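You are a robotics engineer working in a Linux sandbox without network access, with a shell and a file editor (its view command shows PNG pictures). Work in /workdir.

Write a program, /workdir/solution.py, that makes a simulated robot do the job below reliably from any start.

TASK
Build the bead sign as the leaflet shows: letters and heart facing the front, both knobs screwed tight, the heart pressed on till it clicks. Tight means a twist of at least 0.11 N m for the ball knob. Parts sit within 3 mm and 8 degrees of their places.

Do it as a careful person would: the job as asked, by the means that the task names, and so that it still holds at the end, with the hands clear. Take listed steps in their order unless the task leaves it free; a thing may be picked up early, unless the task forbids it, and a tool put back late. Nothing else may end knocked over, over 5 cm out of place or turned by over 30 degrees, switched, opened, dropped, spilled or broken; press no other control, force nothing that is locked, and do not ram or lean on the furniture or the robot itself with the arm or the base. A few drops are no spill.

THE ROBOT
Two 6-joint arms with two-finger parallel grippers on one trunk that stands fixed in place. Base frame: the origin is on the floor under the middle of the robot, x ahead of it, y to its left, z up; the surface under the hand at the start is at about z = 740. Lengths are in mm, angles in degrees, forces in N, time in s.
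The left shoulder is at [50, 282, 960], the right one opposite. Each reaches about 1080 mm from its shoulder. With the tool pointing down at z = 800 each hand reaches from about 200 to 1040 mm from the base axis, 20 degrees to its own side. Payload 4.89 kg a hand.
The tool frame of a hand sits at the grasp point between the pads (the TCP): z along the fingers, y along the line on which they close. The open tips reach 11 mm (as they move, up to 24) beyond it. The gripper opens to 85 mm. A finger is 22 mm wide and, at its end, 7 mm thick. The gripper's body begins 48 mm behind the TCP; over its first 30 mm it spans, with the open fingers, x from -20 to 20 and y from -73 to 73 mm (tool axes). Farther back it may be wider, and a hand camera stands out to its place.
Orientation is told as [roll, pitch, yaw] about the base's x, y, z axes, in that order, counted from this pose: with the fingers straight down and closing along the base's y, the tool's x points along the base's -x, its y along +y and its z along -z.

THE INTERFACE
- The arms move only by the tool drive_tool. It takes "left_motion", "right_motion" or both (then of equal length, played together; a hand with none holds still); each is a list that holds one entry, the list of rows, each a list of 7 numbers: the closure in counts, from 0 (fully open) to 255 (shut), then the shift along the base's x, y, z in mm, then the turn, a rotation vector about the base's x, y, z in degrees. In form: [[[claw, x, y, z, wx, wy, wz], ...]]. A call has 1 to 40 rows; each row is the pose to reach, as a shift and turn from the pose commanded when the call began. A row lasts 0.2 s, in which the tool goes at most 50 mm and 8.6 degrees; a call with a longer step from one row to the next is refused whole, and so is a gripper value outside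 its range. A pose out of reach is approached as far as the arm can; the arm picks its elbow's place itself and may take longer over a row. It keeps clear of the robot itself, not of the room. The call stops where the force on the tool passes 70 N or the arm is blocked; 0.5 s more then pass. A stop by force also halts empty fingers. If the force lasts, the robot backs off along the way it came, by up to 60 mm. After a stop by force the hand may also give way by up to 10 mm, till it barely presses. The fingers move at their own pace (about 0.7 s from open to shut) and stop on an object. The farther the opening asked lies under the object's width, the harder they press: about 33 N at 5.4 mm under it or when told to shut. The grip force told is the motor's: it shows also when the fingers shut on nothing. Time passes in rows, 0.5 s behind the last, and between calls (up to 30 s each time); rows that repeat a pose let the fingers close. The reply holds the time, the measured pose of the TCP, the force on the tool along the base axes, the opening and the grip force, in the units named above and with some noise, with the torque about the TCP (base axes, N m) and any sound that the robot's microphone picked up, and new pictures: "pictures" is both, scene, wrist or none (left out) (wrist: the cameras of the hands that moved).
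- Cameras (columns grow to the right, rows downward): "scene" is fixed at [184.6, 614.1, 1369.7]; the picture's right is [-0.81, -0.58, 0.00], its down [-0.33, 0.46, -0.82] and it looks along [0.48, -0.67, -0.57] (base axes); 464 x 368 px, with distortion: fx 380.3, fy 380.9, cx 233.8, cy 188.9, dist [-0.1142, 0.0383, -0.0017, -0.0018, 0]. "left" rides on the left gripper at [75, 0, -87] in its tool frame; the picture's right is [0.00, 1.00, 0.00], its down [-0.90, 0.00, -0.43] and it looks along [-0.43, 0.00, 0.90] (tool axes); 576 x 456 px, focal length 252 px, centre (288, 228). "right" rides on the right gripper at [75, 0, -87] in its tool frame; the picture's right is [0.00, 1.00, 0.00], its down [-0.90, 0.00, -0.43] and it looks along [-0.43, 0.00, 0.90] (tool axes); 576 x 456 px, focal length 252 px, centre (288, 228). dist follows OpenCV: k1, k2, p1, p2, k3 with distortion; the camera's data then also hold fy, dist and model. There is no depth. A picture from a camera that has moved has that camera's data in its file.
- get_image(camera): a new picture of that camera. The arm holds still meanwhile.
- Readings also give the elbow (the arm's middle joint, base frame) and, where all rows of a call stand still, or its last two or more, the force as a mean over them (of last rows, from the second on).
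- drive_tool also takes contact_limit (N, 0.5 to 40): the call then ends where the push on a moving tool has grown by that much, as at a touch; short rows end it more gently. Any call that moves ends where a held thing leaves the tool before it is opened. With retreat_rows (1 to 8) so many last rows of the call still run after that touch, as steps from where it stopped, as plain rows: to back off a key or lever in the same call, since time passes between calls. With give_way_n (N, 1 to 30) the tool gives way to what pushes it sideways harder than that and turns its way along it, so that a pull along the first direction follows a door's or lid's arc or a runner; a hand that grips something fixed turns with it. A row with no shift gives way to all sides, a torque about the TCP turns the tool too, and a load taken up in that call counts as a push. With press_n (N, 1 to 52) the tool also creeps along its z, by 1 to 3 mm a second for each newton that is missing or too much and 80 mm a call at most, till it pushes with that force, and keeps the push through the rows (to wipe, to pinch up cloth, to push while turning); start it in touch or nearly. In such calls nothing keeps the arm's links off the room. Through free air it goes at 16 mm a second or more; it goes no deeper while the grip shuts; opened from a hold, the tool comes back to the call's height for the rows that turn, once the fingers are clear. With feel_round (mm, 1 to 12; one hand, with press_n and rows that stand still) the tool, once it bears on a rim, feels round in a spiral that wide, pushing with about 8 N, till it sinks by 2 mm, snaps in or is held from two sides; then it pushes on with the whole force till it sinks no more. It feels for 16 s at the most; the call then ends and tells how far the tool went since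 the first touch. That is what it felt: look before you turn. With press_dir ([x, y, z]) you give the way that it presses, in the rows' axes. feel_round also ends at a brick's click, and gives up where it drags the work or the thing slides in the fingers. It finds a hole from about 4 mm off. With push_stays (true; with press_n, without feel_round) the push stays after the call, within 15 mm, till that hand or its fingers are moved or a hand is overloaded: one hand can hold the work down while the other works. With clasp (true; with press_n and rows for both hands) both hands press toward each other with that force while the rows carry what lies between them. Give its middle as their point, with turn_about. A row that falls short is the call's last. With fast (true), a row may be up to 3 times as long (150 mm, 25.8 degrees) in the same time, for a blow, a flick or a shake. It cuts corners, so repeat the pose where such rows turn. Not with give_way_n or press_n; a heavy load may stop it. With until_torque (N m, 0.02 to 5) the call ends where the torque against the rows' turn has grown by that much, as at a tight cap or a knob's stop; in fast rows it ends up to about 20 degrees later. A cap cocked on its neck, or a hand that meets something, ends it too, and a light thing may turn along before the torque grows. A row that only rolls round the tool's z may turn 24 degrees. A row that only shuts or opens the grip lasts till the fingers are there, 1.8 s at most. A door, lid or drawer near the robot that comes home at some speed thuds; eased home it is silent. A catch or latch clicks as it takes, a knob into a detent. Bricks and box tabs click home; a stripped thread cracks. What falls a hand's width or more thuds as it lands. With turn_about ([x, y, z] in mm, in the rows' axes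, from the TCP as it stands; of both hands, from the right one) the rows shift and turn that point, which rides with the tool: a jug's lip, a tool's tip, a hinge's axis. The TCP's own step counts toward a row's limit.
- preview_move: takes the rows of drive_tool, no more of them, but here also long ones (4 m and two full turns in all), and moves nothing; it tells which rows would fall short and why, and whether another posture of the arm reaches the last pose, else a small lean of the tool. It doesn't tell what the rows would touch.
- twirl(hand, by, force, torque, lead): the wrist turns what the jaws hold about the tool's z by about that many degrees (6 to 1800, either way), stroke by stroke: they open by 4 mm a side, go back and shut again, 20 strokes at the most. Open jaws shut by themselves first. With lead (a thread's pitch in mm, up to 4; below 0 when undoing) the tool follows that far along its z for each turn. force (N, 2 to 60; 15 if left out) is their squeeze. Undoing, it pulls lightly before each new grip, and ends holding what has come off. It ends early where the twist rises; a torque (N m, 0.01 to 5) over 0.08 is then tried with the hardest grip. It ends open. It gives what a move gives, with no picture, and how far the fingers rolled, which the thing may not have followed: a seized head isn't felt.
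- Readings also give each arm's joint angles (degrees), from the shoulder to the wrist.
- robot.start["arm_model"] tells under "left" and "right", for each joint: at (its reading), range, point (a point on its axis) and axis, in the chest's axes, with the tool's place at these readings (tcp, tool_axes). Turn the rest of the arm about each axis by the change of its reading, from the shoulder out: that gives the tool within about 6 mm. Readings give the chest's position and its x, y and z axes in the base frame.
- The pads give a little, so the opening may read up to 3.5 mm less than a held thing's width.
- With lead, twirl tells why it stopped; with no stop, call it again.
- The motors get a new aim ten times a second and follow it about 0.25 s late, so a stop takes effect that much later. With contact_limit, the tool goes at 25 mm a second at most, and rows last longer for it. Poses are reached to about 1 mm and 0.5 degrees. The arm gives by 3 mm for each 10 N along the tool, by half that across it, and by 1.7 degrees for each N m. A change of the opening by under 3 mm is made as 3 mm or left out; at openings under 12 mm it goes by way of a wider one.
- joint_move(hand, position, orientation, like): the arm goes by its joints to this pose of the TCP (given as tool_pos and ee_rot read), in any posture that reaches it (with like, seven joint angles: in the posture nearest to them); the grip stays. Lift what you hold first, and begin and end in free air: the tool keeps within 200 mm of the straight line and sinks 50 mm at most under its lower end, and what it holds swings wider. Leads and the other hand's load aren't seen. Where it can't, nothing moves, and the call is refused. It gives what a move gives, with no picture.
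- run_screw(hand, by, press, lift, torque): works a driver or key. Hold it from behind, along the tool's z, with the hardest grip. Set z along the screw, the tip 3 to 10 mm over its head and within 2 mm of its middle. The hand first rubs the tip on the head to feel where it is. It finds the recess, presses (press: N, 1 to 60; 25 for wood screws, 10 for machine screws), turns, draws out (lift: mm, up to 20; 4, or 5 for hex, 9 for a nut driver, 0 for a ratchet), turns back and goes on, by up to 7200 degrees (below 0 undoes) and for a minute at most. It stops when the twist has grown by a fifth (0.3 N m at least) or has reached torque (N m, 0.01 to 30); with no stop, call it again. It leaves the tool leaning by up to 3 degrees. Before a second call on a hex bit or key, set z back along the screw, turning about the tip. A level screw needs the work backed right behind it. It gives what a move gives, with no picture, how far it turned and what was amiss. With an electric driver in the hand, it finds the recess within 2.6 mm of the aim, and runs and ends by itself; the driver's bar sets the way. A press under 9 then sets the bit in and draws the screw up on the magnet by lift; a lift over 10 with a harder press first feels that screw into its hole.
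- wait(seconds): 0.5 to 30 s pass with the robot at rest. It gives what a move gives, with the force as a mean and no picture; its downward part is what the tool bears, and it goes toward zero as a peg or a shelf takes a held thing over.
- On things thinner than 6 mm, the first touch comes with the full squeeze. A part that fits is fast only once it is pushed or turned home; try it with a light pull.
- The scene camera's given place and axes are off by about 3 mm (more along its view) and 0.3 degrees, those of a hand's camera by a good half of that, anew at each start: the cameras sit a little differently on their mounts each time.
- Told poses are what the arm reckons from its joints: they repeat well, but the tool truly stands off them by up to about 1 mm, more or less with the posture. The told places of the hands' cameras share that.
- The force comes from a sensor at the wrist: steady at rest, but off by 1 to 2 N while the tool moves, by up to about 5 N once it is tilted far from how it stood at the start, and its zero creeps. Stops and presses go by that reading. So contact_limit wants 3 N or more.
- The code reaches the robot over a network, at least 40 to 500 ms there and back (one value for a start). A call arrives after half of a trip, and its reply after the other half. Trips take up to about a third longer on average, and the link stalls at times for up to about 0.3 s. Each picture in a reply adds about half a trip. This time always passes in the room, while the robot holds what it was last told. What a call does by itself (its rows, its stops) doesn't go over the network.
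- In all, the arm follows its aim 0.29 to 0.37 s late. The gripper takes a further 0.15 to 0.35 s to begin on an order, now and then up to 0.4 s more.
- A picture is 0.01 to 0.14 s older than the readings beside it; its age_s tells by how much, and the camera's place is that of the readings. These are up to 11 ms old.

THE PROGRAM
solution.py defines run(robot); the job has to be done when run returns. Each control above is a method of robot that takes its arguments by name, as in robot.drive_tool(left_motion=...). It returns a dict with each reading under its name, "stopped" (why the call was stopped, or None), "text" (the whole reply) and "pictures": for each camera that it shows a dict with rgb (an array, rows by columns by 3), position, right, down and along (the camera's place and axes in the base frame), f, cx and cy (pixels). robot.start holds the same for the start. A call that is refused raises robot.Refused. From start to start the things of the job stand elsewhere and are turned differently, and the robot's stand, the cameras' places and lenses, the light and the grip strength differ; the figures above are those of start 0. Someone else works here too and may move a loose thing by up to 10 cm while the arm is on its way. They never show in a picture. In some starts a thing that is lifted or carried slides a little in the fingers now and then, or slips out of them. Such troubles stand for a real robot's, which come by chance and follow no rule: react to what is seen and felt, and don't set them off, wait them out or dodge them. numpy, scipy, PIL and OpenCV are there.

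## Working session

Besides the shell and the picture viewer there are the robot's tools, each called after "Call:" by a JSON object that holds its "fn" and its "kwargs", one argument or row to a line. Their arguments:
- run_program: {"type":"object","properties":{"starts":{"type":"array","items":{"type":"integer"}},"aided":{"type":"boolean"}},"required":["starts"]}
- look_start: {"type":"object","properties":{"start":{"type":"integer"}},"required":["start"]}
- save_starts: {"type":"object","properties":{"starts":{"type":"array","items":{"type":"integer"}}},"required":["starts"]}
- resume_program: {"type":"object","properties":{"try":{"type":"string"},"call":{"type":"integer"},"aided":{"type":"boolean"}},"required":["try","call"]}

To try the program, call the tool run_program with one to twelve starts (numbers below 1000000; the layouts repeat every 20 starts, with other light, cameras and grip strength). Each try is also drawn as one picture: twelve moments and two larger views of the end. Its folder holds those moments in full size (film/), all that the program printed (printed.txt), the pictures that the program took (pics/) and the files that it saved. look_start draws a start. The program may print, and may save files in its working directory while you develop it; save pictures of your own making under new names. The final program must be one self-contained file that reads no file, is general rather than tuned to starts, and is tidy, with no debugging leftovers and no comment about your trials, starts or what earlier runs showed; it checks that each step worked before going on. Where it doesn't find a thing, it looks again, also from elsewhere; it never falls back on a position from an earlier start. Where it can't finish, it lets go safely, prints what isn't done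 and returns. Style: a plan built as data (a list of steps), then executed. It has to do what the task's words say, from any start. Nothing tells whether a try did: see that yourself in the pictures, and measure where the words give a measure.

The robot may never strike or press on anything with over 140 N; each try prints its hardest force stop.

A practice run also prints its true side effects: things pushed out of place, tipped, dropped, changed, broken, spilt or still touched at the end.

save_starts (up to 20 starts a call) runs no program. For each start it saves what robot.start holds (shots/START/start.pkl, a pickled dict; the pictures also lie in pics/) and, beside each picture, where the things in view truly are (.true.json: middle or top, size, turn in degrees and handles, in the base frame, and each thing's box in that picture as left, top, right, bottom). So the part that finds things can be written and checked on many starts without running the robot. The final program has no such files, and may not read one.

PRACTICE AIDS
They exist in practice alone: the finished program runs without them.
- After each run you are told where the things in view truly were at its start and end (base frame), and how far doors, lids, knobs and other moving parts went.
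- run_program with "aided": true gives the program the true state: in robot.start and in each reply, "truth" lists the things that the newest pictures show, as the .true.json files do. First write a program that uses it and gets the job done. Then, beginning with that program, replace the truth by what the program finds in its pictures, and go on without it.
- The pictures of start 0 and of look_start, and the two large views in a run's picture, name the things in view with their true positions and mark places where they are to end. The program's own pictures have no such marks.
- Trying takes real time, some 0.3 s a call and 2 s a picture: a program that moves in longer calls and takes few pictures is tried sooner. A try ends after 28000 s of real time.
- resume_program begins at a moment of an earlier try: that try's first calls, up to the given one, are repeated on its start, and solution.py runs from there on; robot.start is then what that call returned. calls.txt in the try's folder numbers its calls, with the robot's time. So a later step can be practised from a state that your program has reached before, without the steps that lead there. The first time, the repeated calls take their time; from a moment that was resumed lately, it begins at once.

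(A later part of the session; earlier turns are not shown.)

View /tmp/m.png

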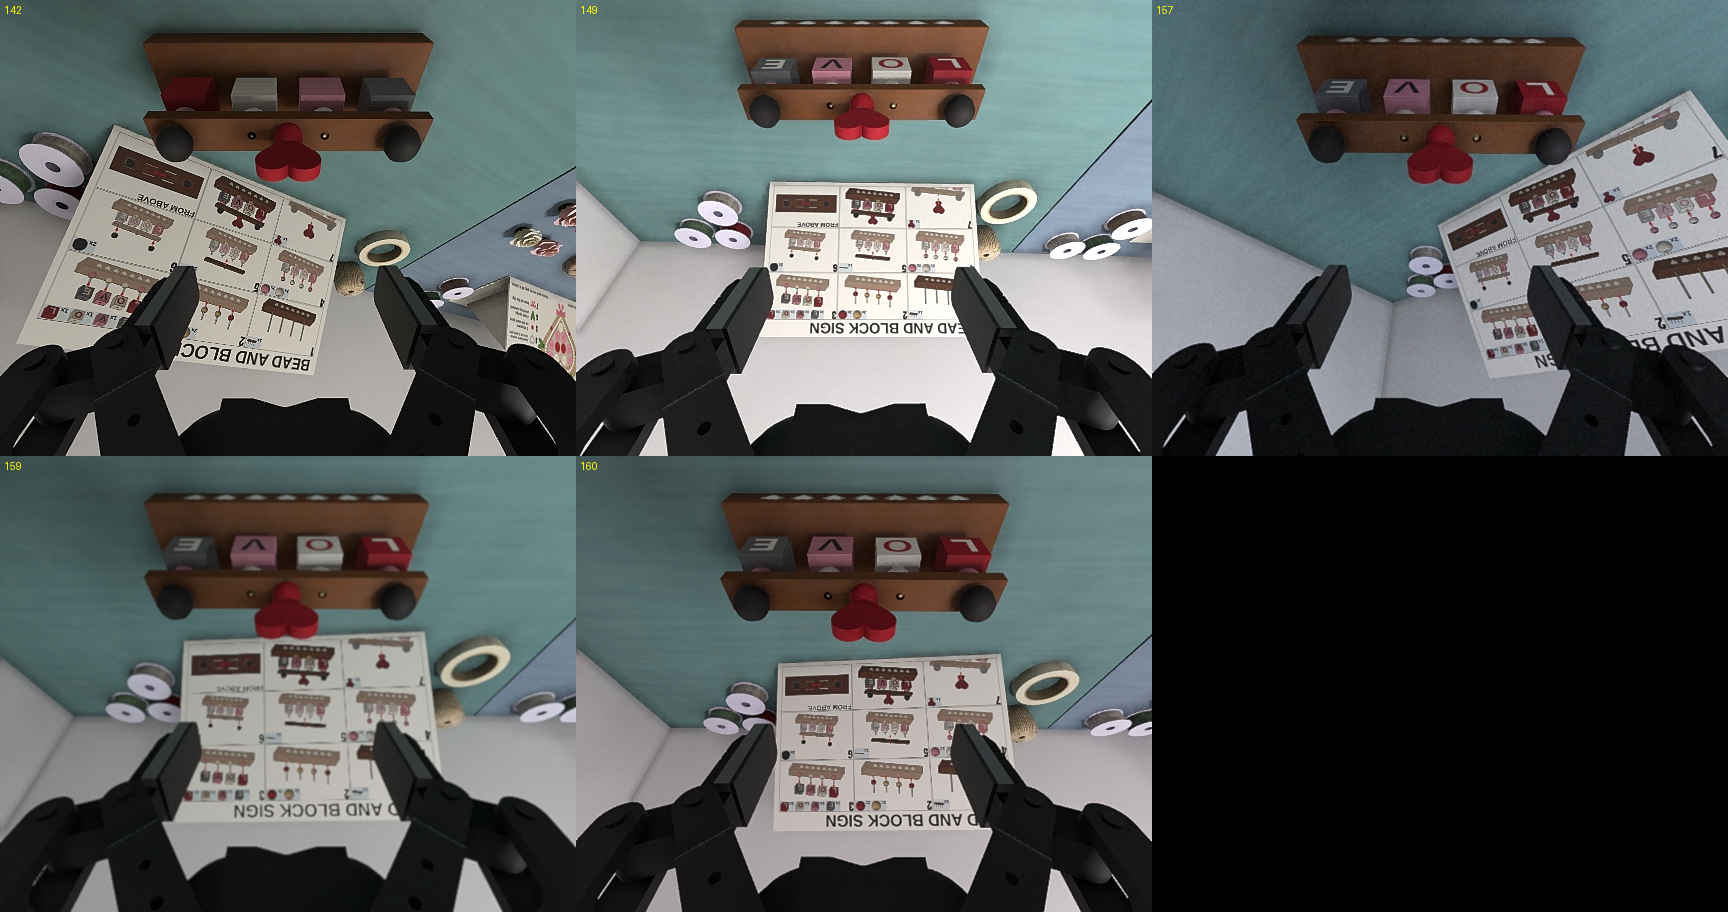

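Call:
{"fn": "run_program", "kwargs": {
  "starts": [170,171,172,174,175,176,178]
}}

```text
start 170: the program ran to its end; ended at 1369 s after 477 calls; force stops 0; side effects: none; picture: runs/043_start170/film.png
truly, at the start (base frame, mm): sign base middle [733.0, -26.0, 814.0], turned -88.0 degrees; red sign bead middle [560.0, -246.0, 751.0], turned -149.0 degrees; beige sign bead middle [567.0, -378.0, 751.0], turned -107.0 degrees; beige sign bead middle [760.0, -232.0, 751.0], turned -167.0 degrees; red sign bead middle [695.0, -332.0, 751.0], turned -69.0 degrees; pink sign bead middle [666.0, -396.0, 751.0], turned -124.0 degrees; white sign bead middle [647.0, -241.0, 751.0], turned -72.0 degrees; white sign bead middle [819.0, -331.0, 751.0], turned -65.0 degrees; pink sign bead middle [569.0, -302.0, 751.0], turned -2.0 degrees; red letter block middle [613.0, 157.0, 761.0], turned 107.0 degrees; white letter block middle [849.0, -16.0, 761.0], turned -104.0 degrees; pink letter block middle [835.0, 109.0, 761.0], turned -132.0 degrees; grey letter block middle [806.0, 199.0, 761.0], turned -3.0 degrees; top rail middle [583.0, -87.0, 754.0], turned -61.0 degrees; ball knob middle [874.0, -214.0, 754.0], turned 171.0 degrees; ball knob middle [887.0, -292.0, 754.0], turned -95.0 degrees
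truly, at the end (base frame, mm): sign base middle [733.0, -27.0, 814.0], turned -88.0 degrees; red sign bead middle [730.0, 71.0, 789.0], turned -85.0 degrees; beige sign bead middle [733.0, -61.0, 789.0], turned -4.0 degrees; beige sign bead middle [732.0, 6.0, 789.0], turned -137.0 degrees; red sign bead middle [736.0, -126.0, 789.0], turned 22.0 degrees; pink sign bead middle [736.0, -126.0, 854.0], turned -17.0 degrees; white sign bead middle [732.0, 5.0, 853.0], turned -39.0 degrees; white sign bead middle [734.0, -61.0, 853.0], turned 27.0 degrees; pink sign bead middle [730.0, 72.0, 854.0], turned 80.0 degrees; red letter block middle [730.0, 72.0, 821.0], turned -89.0 degrees; white letter block middle [732.0, 5.0, 821.0], turned -88.0 degrees; pink letter block middle [734.0, -60.0, 821.0], turned -88.0 degrees; grey letter block middle [735.0, -127.0, 821.0], turned -89.0 degrees; top rail middle [733.0, -28.0, 879.0], turned -89.0 degrees; ball knob middle [730.0, 72.0, 893.0], turned 19.0 degrees; ball knob middle [736.0, -126.0, 893.0], turned -55.0 degrees
Setback: the fingers missed the red bead
The sign is built.

start 171: the program ran to its end; ended at 1187 s after 436 calls; force stops 0; side effects: none; picture: runs/043_start171/film.png
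truly, at the start (base frame, mm): sign base middle [688.0, 15.0, 814.0], turned -113.0 degrees; red sign bead middle [568.0, -183.0, 751.0], turned 175.0 degrees; beige sign bead middle [705.0, -408.0, 751.0], turned -54.0 degrees; beige sign bead middle [700.0, -183.0, 751.0], turned 24.0 degrees; red sign bead middle [751.0, -241.0, 751.0], turned -95.0 degrees; pink sign bead middle [618.0, -247.0, 751.0], turned -123.0 degrees; white sign bead middle [698.0, -288.0, 751.0], turned -107.0 degrees; white sign bead middle [765.0, -289.0, 751.0], turned -99.0 degrees; pink sign bead middle [661.0, -336.0, 751.0], turned -94.0 degrees; red letter block middle [859.0, 254.0, 761.0], turned -165.0 degrees; white letter block middle [775.0, 304.0, 761.0], turned 20.0 degrees; pink letter block middle [648.0, 338.0, 761.0], turned -110.0 degrees; grey letter block middle [533.0, 153.0, 761.0], turned -170.0 degrees; top rail middle [841.0, 9.0, 754.0], turned 80.0 degrees; ball knob middle [840.0, -238.0, 754.0], turned -109.0 degrees; ball knob middle [848.0, -322.0, 754.0], turned -104.0 degrees
truly, at the end (base frame, mm): sign base middle [688.0, 15.0, 814.0], turned -113.0 degrees; red sign bead middle [725.0, 107.0, 789.0], turned -72.0 degrees; pink sign bead middle [726.0, 106.0, 854.0], turned -116.0 degrees; pink sign bead middle [650.0, -76.0, 854.0], turned -72.0 degrees; red letter block middle [726.0, 107.0, 821.0], turned -113.0 degrees; white letter block middle [701.0, 46.0, 821.0], turned -112.0 degrees; pink letter block middle [676.0, -15.0, 821.0], turned -112.0 degrees; grey letter block middle [650.0, -76.0, 821.0], turned -113.0 degrees; top rail middle [688.0, 15.0, 879.0], turned 68.0 degrees; ball knob middle [726.0, 107.0, 893.0], turned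 -34.0 degrees; ball knob middle [650.0, -76.0, 893.0], turned -23.0 degrees; heart topper middle [688.0, 15.0, 907.0], turned 67.0 degrees; red silk rose middle [561.0, 535.0, 760.0], turned 145.0 degrees
The sign is built.

start 172: the program ran to its end; ended at 1115 s after 412 calls; force stops 0; side effects: none; picture: runs/043_start172/film.png
truly, at the start (base frame, mm): sign base middle [689.0, -47.0, 814.0], turned -101.0 degrees; red sign bead middle [571.0, -231.0, 751.0], turned -116.0 degrees; beige sign bead middle [638.0, -419.0, 751.0], turned -100.0 degrees; beige sign bead middle [821.0, -132.0, 751.0], turned -89.0 degrees; red sign bead middle [651.0, -292.0, 751.0], turned -92.0 degrees; pink sign bead middle [591.0, -392.0, 751.0], turned -81.0 degrees; white sign bead middle [703.0, -256.0, 751.0], turned -67.0 degrees; white sign bead middle [816.0, -304.0, 751.0], turned -70.0 degrees; pink sign bead middle [645.0, -357.0, 751.0], turned -33.0 degrees; red letter block middle [738.0, 252.0, 761.0], turned 19.0 degrees; white letter block middle [767.0, 341.0, 761.0], turned 177.0 degrees; pink letter block middle [543.0, 331.0, 761.0], turned 160.0 degrees; grey letter block middle [502.0, 148.0, 761.0], turned 21.0 degrees; top rail middle [569.0, -57.0, 754.0], turned 97.0 degrees; ball knob middle [865.0, -240.0, 754.0], turned -90.0 degrees; ball knob middle [738.0, -381.0, 754.0], turned -120.0 degrees
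truly, at the end (base frame, mm): sign base middle [688.0, -47.0, 814.0], turned -101.0 degrees; pink sign bead middle [669.0, -145.0, 854.0], turned 14.0 degrees; white sign bead middle [694.0, -15.0, 853.0], turned -48.0 degrees; white sign bead middle [681.0, -80.0, 853.0], turned -51.0 degrees; pink sign bead middle [707.0, 49.0, 854.0], turned 46.0 degrees; red letter block middle [707.0, 50.0, 821.0], turned -101.0 degrees; white letter block middle [694.0, -14.0, 821.0], turned -101.0 degrees; pink letter block middle [682.0, -80.0, 821.0], turned -101.0 degrees; grey letter block middle [668.0, -144.0, 821.0], turned -100.0 degrees; top rail middle [688.0, -47.0, 879.0], turned 79.0 degrees; ball knob middle [707.0, 50.0, 893.0], turned 69.0 degrees; ball knob middle [669.0, -144.0, 893.0], turned -69.0 degrees; heart topper middle [688.0, -47.0, 907.0], turned 79.0 degrees; red silk rose middle [511.0, 535.0, 760.0], turned 145.0 degrees; pink silk rose middle [591.0, 535.0, 760.0], turned -27.0 degrees; pink silk rose middle [511.0, 615.0, 760.0], turned 51.0 degrees
The sign is built.

start 174: the program ran to its end; ended at 1376 s after 481 calls; force stops 0; side effects: none; picture: runs/043_start174/film.png
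truly, at the start (base frame, mm): sign base middle [667.0, -88.0, 814.0], turned -98.0 degrees; red sign bead middle [582.0, -294.0, 751.0], turned -91.0 degrees; beige sign bead middle [767.0, -349.0, 751.0], turned 24.0 degrees; beige sign bead middle [782.0, -286.0, 751.0], turned -103.0 degrees; red sign bead middle [693.0, -302.0, 751.0], turned 79.0 degrees; pink sign bead middle [675.0, -433.0, 751.0], turned 43.0 degrees; white sign bead middle [629.0, -326.0, 751.0], turned -96.0 degrees; white sign bead middle [681.0, -379.0, 751.0], turned -75.0 degrees; pink sign bead middle [575.0, -341.0, 751.0], turned -87.0 degrees; red letter block middle [480.0, -35.0, 761.0], turned 84.0 degrees; white letter block middle [692.0, 157.0, 761.0], turned 94.0 degrees; pink letter block middle [680.0, 238.0, 761.0], turned 99.0 degrees; grey letter block middle [548.0, 257.0, 761.0], turned -137.0 degrees; top rail middle [504.0, -279.0, 754.0], turned 91.0 degrees; ball knob middle [833.0, -217.0, 754.0], turned -122.0 degrees; ball knob middle [757.0, -433.0, 754.0], turned -112.0 degrees
truly, at the end (base frame, mm): sign base middle [666.0, -89.0, 814.0], turned -98.0 degrees; red sign bead middle [652.0, -186.0, 789.0], turned -101.0 degrees; beige sign bead middle [662.0, -122.0, 789.0], turned 64.0 degrees; beige sign bead middle [670.0, -56.0, 789.0], turned -89.0 degrees; red sign bead middle [680.0, 9.0, 789.0], turned 162.0 degrees; pink sign bead middle [652.0, -186.0, 854.0], turned 140.0 degrees; white sign bead middle [670.0, -56.0, 853.0], turned -60.0 degrees; white sign bead middle [661.0, -121.0, 853.0], turned -47.0 degrees; pink sign bead middle [680.0, 9.0, 854.0], turned -7.0 degrees; red letter block middle [680.0, 9.0, 821.0], turned -99.0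 degrees; white letter block middle [671.0, -56.0, 821.0], turned -98.0 degrees; pink letter block middle [661.0, -121.0, 821.0], turned -99.0 degrees; grey letter block middle [652.0, -187.0, 821.0], turned -98.0 degrees; top rail middle [666.0, -88.0, 879.0], turned 82.0 degrees; ball knob middle [680.0, 9.0, 893.0], turned -38.0 degrees; ball knob middle [652.0, -187.0, 893.0], turned -6.0 degrees
Setback: the pink bead would not go on
The sign is built.

start 175: the program ran to its end; ended at 1159 s after 418 calls; force stops 0; side effects: none; picture: runs/043_start175/film.png
truly, at the start (base frame, mm): sign base middle [736.0, -87.0, 814.0], turned -82.0 degrees; red sign bead middle [555.0, -230.0, 751.0], turned -68.0 degrees; beige sign bead middle [737.0, -419.0, 751.0], turned 35.0 degrees; beige sign bead middle [735.0, -313.0, 751.0], turned -111.0 degrees; red sign bead middle [631.0, -274.0, 751.0], turned -61.0 degrees; pink sign bead middle [522.0, -409.0, 751.0], turned -107.0 degrees; white sign bead middle [789.0, -308.0, 751.0], turned -126.0 degrees; white sign bead middle [672.0, -342.0, 751.0], turned -65.0 degrees; pink sign bead middle [557.0, -306.0, 751.0], turned -102.0 degrees; red letter block middle [529.0, -21.0, 761.0], turned -18.0 degrees; white letter block middle [549.0, 113.0, 761.0], turned -24.0 degrees; pink letter block middle [579.0, 301.0, 761.0], turned -46.0 degrees; grey letter block middle [629.0, 127.0, 761.0], turned -64.0 degrees; top rail middle [619.0, -81.0, 754.0], turned -85.0 degrees; ball knob middle [843.0, -323.0, 754.0], turned -82.0 degrees; ball knob middle [809.0, -376.0, 754.0], turned -69.0 degrees
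truly, at the end (base frame, mm): sign base middle [736.0, -88.0, 814.0], turned -82.0 degrees; red sign bead middle [722.0, 10.0, 789.0], turned 29.0 degrees; beige sign bead middle [740.0, -121.0, 789.0], turned 152.0 degrees; beige sign bead middle [731.0, -56.0, 789.0], turned -9.0 degrees; red sign bead middle [749.0, -186.0, 789.0], turned 46.0 degrees; pink sign bead middle [749.0, -187.0, 854.0], turned -5.0 degrees; white sign bead middle [731.0, -56.0, 853.0], turned -28.0 degrees; white sign bead middle [740.0, -121.0, 853.0], turned 34.0 degrees; pink sign bead middle [722.0, 10.0, 854.0], turned -5.0 degrees; red letter block middle [722.0, 10.0, 821.0], turned -82.0 degrees; white letter block middle [731.0, -55.0, 821.0], turned -82.0 degrees; pink letter block middle [741.0, -121.0, 821.0], turned -83.0 degrees; grey letter block middle [749.0, -186.0, 821.0], turned -82.0 degrees; top rail middle [735.0, -88.0, 879.0], turned -82.0 degrees; ball knob middle [722.0, 10.0, 893.0], turned -4.0 degrees; ball knob middle [749.0, -186.0, 893.0], turned 51.0 degrees
The sign is built.

start 176: the program ran to its end; ended at 1245 s after 412 calls; force stops 0; side effects: none; picture: runs/043_start176/film.png
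truly, at the start (base frame, mm): sign base middle [656.0, 25.0, 814.0], turned 95.0 degrees; red sign bead middle [469.0, -150.0, 751.0], turned -83.0 degrees; beige sign bead middle [743.0, -387.0, 751.0], turned -112.0 degrees; beige sign bead middle [716.0, -238.0, 751.0], turned 92.0 degrees; red sign bead middle [523.0, -213.0, 751.0], turned 60.0 degrees; pink sign bead middle [580.0, -350.0, 751.0], turned -114.0 degrees; white sign bead middle [596.0, -219.0, 751.0], turned -119.0 degrees; white sign bead middle [682.0, -289.0, 751.0], turned -104.0 degrees; pink sign bead middle [661.0, -354.0, 751.0], turned 52.0 degrees; red letter block middle [789.0, -6.0, 761.0], turned -73.0 degrees; white letter block middle [780.0, 330.0, 761.0], turned -89.0 degrees; pink letter block middle [644.0, 381.0, 761.0], turned -23.0 degrees; grey letter block middle [723.0, 247.0, 761.0], turned -104.0 degrees; top rail middle [516.0, 3.0, 754.0], turned -113.0 degrees; ball knob middle [674.0, -171.0, 754.0], turned 42.0 degrees; ball knob middle [841.0, -316.0, 754.0], turned -91.0 degrees
truly, at the end (base frame, mm): sign base middle [655.0, 24.0, 814.0], turned 95.0 degrees; red sign bead middle [664.0, -75.0, 789.0], turned -25.0 degrees; beige sign bead middle [652.0, 58.0, 789.0], turned -10.0 degrees; beige sign bead middle [658.0, -9.0, 789.0], turned 176.0 degrees; red sign bead middle [646.0, 123.0, 789.0], turned 93.0 degrees; pink sign bead middle [646.0, 123.0, 854.0], turned -20.0 degrees; white sign bead middle [658.0, -9.0, 853.0], turned -84.0 degrees; white sign bead middle [652.0, 57.0, 853.0], turned -3.0 degrees; pink sign bead middle [664.0, -75.0, 854.0], turned 146.0 degrees; red letter block middle [664.0, -74.0, 821.0], turned 95.0 degrees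; white letter block middle [658.0, -9.0, 821.0], turned 95.0 degrees; pink letter block middle [652.0, 57.0, 821.0], turned 95.0 degrees; grey letter block middle [647.0, 123.0, 821.0], turned 95.0 degrees; top rail middle [655.0, 24.0, 879.0], turned -85.0 degrees; ball knob middle [664.0, -74.0, 893.0], turned -35.0 degrees; ball knob middle [647.0, 123.0, 893.0], turned -15.0 degrees
The sign is built.

start 178: the program ran to its end; ended at 1834 s after 652 calls; force stops 0; side effects: none; picture: runs/043_start178/film.png
truly, at the start (base frame, mm): sign base middle [647.0, -104.0, 814.0], turned -83.0 degrees; red sign bead middle [516.0, -285.0, 751.0], turned -84.0 degrees; beige sign bead middle [624.0, -515.0, 751.0], turned -86.0 degrees; beige sign bead middle [669.0, -289.0, 751.0], turned -83.0 degrees; red sign bead middle [600.0, -398.0, 751.0], turned -103.0 degrees; pink sign bead middle [545.0, -472.0, 751.0], turned -74.0 degrees; white sign bead middle [577.0, -300.0, 751.0], turned -105.0 degrees; white sign bead middle [824.0, -400.0, 751.0], turned 115.0 degrees; pink sign bead middle [544.0, -366.0, 751.0], turned -139.0 degrees; red letter block middle [527.0, 115.0, 761.0], turned -125.0 degrees; white letter block middle [759.0, -57.0, 761.0], turned -107.0 degrees; pink letter block middle [790.0, 249.0, 761.0], turned 80.0 degrees; grey letter block middle [690.0, 225.0, 761.0], turned -145.0 degrees; top rail middle [507.0, -94.0, 754.0], turned 110.0 degrees; ball knob middle [778.0, -249.0, 754.0], turned -84.0 degrees; ball knob middle [769.0, -336.0, 754.0], turned -68.0 degrees
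truly, at the end (base frame, mm): sign base middle [646.0, -105.0, 814.0], turned -83.0 degrees; red sign bead middle [633.0, -8.0, 789.0], turned 18.0 degrees; beige sign bead middle [650.0, -137.0, 789.0], turned 41.0 degrees; beige sign bead middle [642.0, -73.0, 789.0], turned -69.0 degrees; red sign bead middle [659.0, -203.0, 789.0], turned 17.0 degrees; pink sign bead middle [658.0, -204.0, 854.0], turned 38.0 degrees; white sign bead middle [642.0, -73.0, 853.0], turned -7.0 degrees; white sign bead middle [649.0, -138.0, 854.0], turned -139.0 degrees; pink sign bead middle [633.0, -7.0, 854.0], turned -42.0 degrees; red letter block middle [633.0, -7.0, 821.0], turned -83.0 degrees; white letter block middle [641.0, -73.0, 821.0], turned -83.0 degrees; pink letter block middle [650.0, -138.0, 821.0], turned -83.0 degrees; grey letter block middle [659.0, -203.0, 821.0], turned -83.0 degrees; top rail middle [646.0, -106.0, 879.0], turned 97.0 degrees; ball knob middle [633.0, -7.0, 893.0], turned -28.0 degrees; ball knob middle [658.0, -203.0, 893.0], turned 43.0 degrees
Setback: the knob slipped out of the fingers
Setback: the knob slipped out of the fingers
The sign is built.
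```

```bash
cd /workdir && cmp solution.py dev/bak/final_042.py && cmp solution.py runs/043_start178/solution.py && python3 - <<'E'
from PIL import Image, ImageDraw
import glob
runs=[170,171,172,174,175,176,178]
im=Image.new('RGB',(480*4,300*2))
for k,n in enumerate(runs):
    f=sorted(glob.glob(f'runs/043_start{n}/pics/*.png'))[-1]
    p=Image.open(f).convert('RGB').crop((108,0,468,225)).resize((480,300),Image.LANCZOS).rotate(180); ImageDraw.Draw(p).text((4,4),str(n),fill=(255,255,0))
    im.paste(p,(480*(k%4),300*(k//4)))
im.save('/tmp/m.png')
E
grep -n "#" solution.py | head -60; head -30 solution.py
```

```text
18:# ---------------------------------------------------------------- the kit
22:ROD_X = (-99.0, -33.0, 33.0, 99.0)          # left to right, seen from the front
23:ROD_TOP = (147.0, 139.0, 139.0, 147.0)      # above the table
26:THREAD_PITCH, KNOB_TORQUE = 1.0, 0.2        # mm, N m
30:# ---------------------------------------------------------------- geometry
85:# ---------------------------------------------------------------- solid models
114:    foot: float                                 # how far the underside lies below the origin
115:    widths: dict                                # between the fingers, by the axis along which they close
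116:    bite: float                                 # how far the finger tips should reach past the origin
117:    period: float = 0.0                         # turn about z after which it looks the same; 0: round
118:    holes: list = field(default_factory=list)   # rim points and the way that the mouth faces
123:        self.width = self.widths[1]     # of the grip with which it is mounted
124:        self.faces = []     # of a box: corners and normal
148:CROWN = Shape(RAIL.solids, 7.0, RAIL.widths, 0.0, 180.0,   # the rail with its peg and both knobs
156:KINDS = {   # name: shape, colour, how many
165:# Hues as log(R/G), log(B/G), counted from the hue of the teal table top.
172:# ---------------------------------------------------------------- pictures
254:        self.whiteness = self.light - 5 * hue[..., 1]   # the white parts are warm, the grey one bluish
307:# ---------------------------------------------------------------- fitting models to edges
385:    state = np.zeros(len(spread))   # pose, outward bias of the edges in pixels, mount
430:# ---------------------------------------------------------------- finding things on the table
437:    view: View = None       # the latest picture that showed it
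438:    read: bool = False      # whether it is known which way round it lies
439:    ways: list = None       # of a block or the base: the turns of its pose that are not ruled out
440:    doubts: np.ndarray = 0  # of a round part: the evidence against each way that it may lie
451:STANCES = {     # how a part may come to rest with another outline; the usual way first
521:    if lightness < -0.3:    # blur lets the brighter table eat into a dark part's hue
541:    if best.kind == "O block":  # white and grey differ surely only on the lit top
558:# ---------------------------------------------------------------- telling which way round a part lies
573:WAYS = {    # turns that leave the outline (nearly) as it is
588:    reach: float    # how far off its absence can be trusted, seen squarely
703:# ---------------------------------------------------------------- free space
756:# ---------------------------------------------------------------- the arms
800:        self.other_arm = self.skeleton(self.home) * (1, -1, 1)      # where it waits
801:        self.barred = []    # poses that turned out to be out of reach
803:        self.held = None    # the part in the fingers, with its pose in the tool frame
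818:    # ---- what the arm can do
895:    # ---- moving
1002:# ---------------------------------------------------------------- choosing grasps
1038:            aside = np.clip(-10 * R[2, 0], -5, 5)     # toward the pads' lower corner
1047:# ---------------------------------------------------------------- what stands where
1053:# How likely a tap ends so, by how far hole and tip are apart.
1061:        self.troubles = (Setback, robot.Refused, ValueError, cv2.error)     # the last two: a senseless picture
1065:        self.loose = []     # parts on the table
1066:        self.built = []     # parts on the base, posed in its frame
1067:        self.begun = None   # the latest step whose part has been over the base
1068:        self.outlooks = []  # poses from which sides were looked at
1097:    # ---- looking
1252:    # ---- fetching
1287:        if side and not shape.period:   # it may roll
1317:        if shape is RAIL and thing.pose.tilt > 10:      # it is rolled part of the way, and falls the rest
1323:            if rolls:   # any grip will do to get a round part out into the open
1359:        else:   # the lower finger needs room to open, and the part has yet to settle
1398:    # ---- mounting
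1473:                ray = held.pose.p - CAMERA_MOUNT.p      # it hangs lower than it looked: farther along the line of sight
1478:            if sunk < 6:    # a chamfer draws the part toward the tip's middle
1617:    # ---- after a setback
1663:# ---------------------------------------------------------------- the plan
"""Builds the bead-and-block sign.

Everything is found with the hand cameras: colour blobs are matched to solid models of the
parts, and the models' edges are then fitted to the picture. Units: mm, degrees, N.
"""
import contextlib
import functools
import itertools
import math
from dataclasses import dataclass, field

import cv2
import numpy as np
from scipy.spatial import ConvexHull
from scipy.spatial.distance import cdist
from scipy.spatial.transform import Rotation

# ---------------------------------------------------------------- the kit

TABLE = 740.0
BASE_HEIGHT, BEAD_HEIGHT, BLOCK_SIZE, RAIL_HEIGHT, PEG_HEIGHT = 38.0, 22.0, 42.0, 14.0, 14.0
ROD_X = (-99.0, -33.0, 33.0, 99.0)          # left to right, seen from the front
ROD_TOP = (147.0, 139.0, 139.0, 147.0)      # above the table
RAIL_LEVEL = BASE_HEIGHT + 2 * BEAD_HEIGHT + BLOCK_SIZE + 1
TOP_LEVEL = RAIL_LEVEL + RAIL_HEIGHT
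THREAD_PITCH, KNOB_TORQUE = 1.0, 0.2        # mm, N m
UP = np.array([0.0, 0.0, 1.0])


# ---------------------------------------------------------------- geometry
```

View /tmp/m.png

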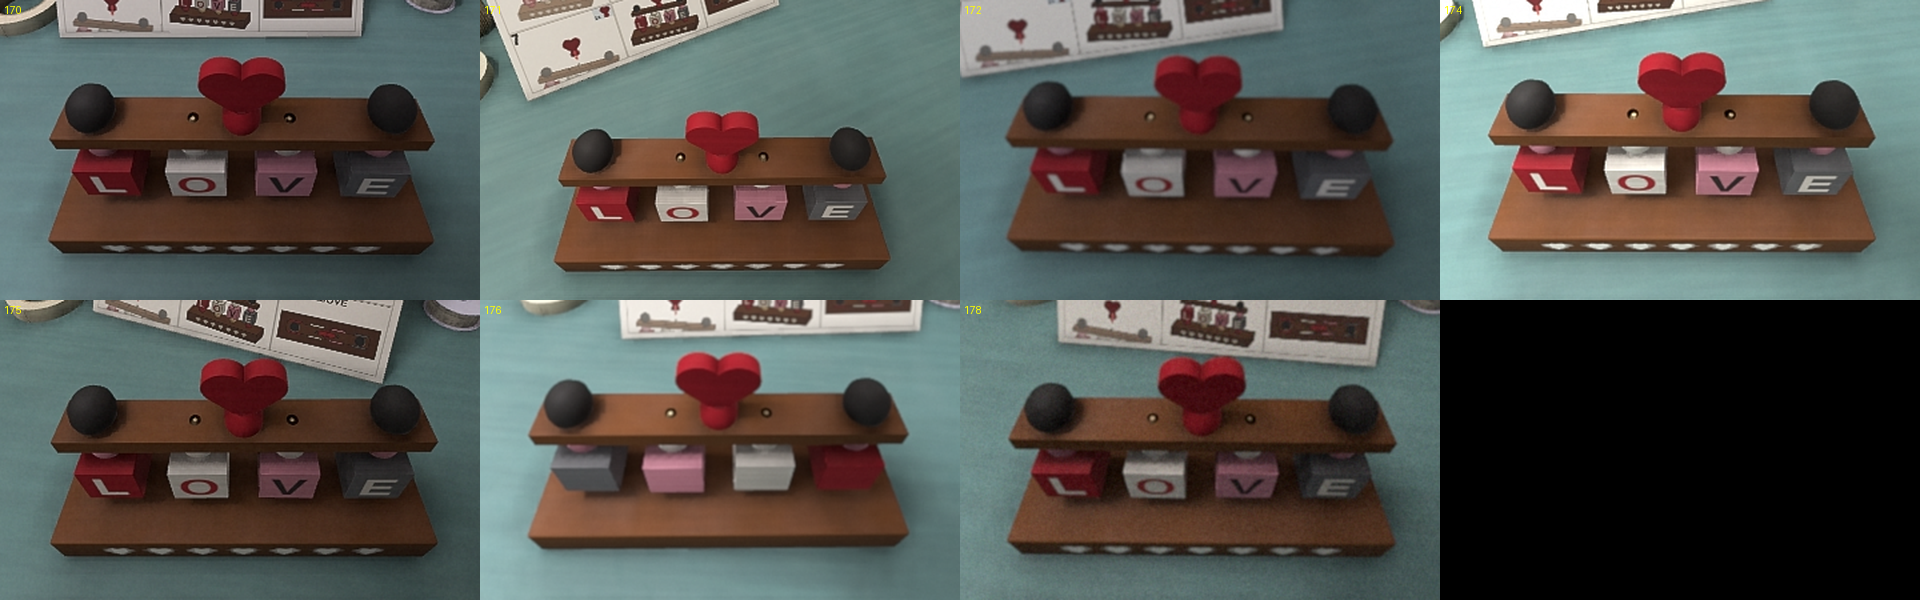

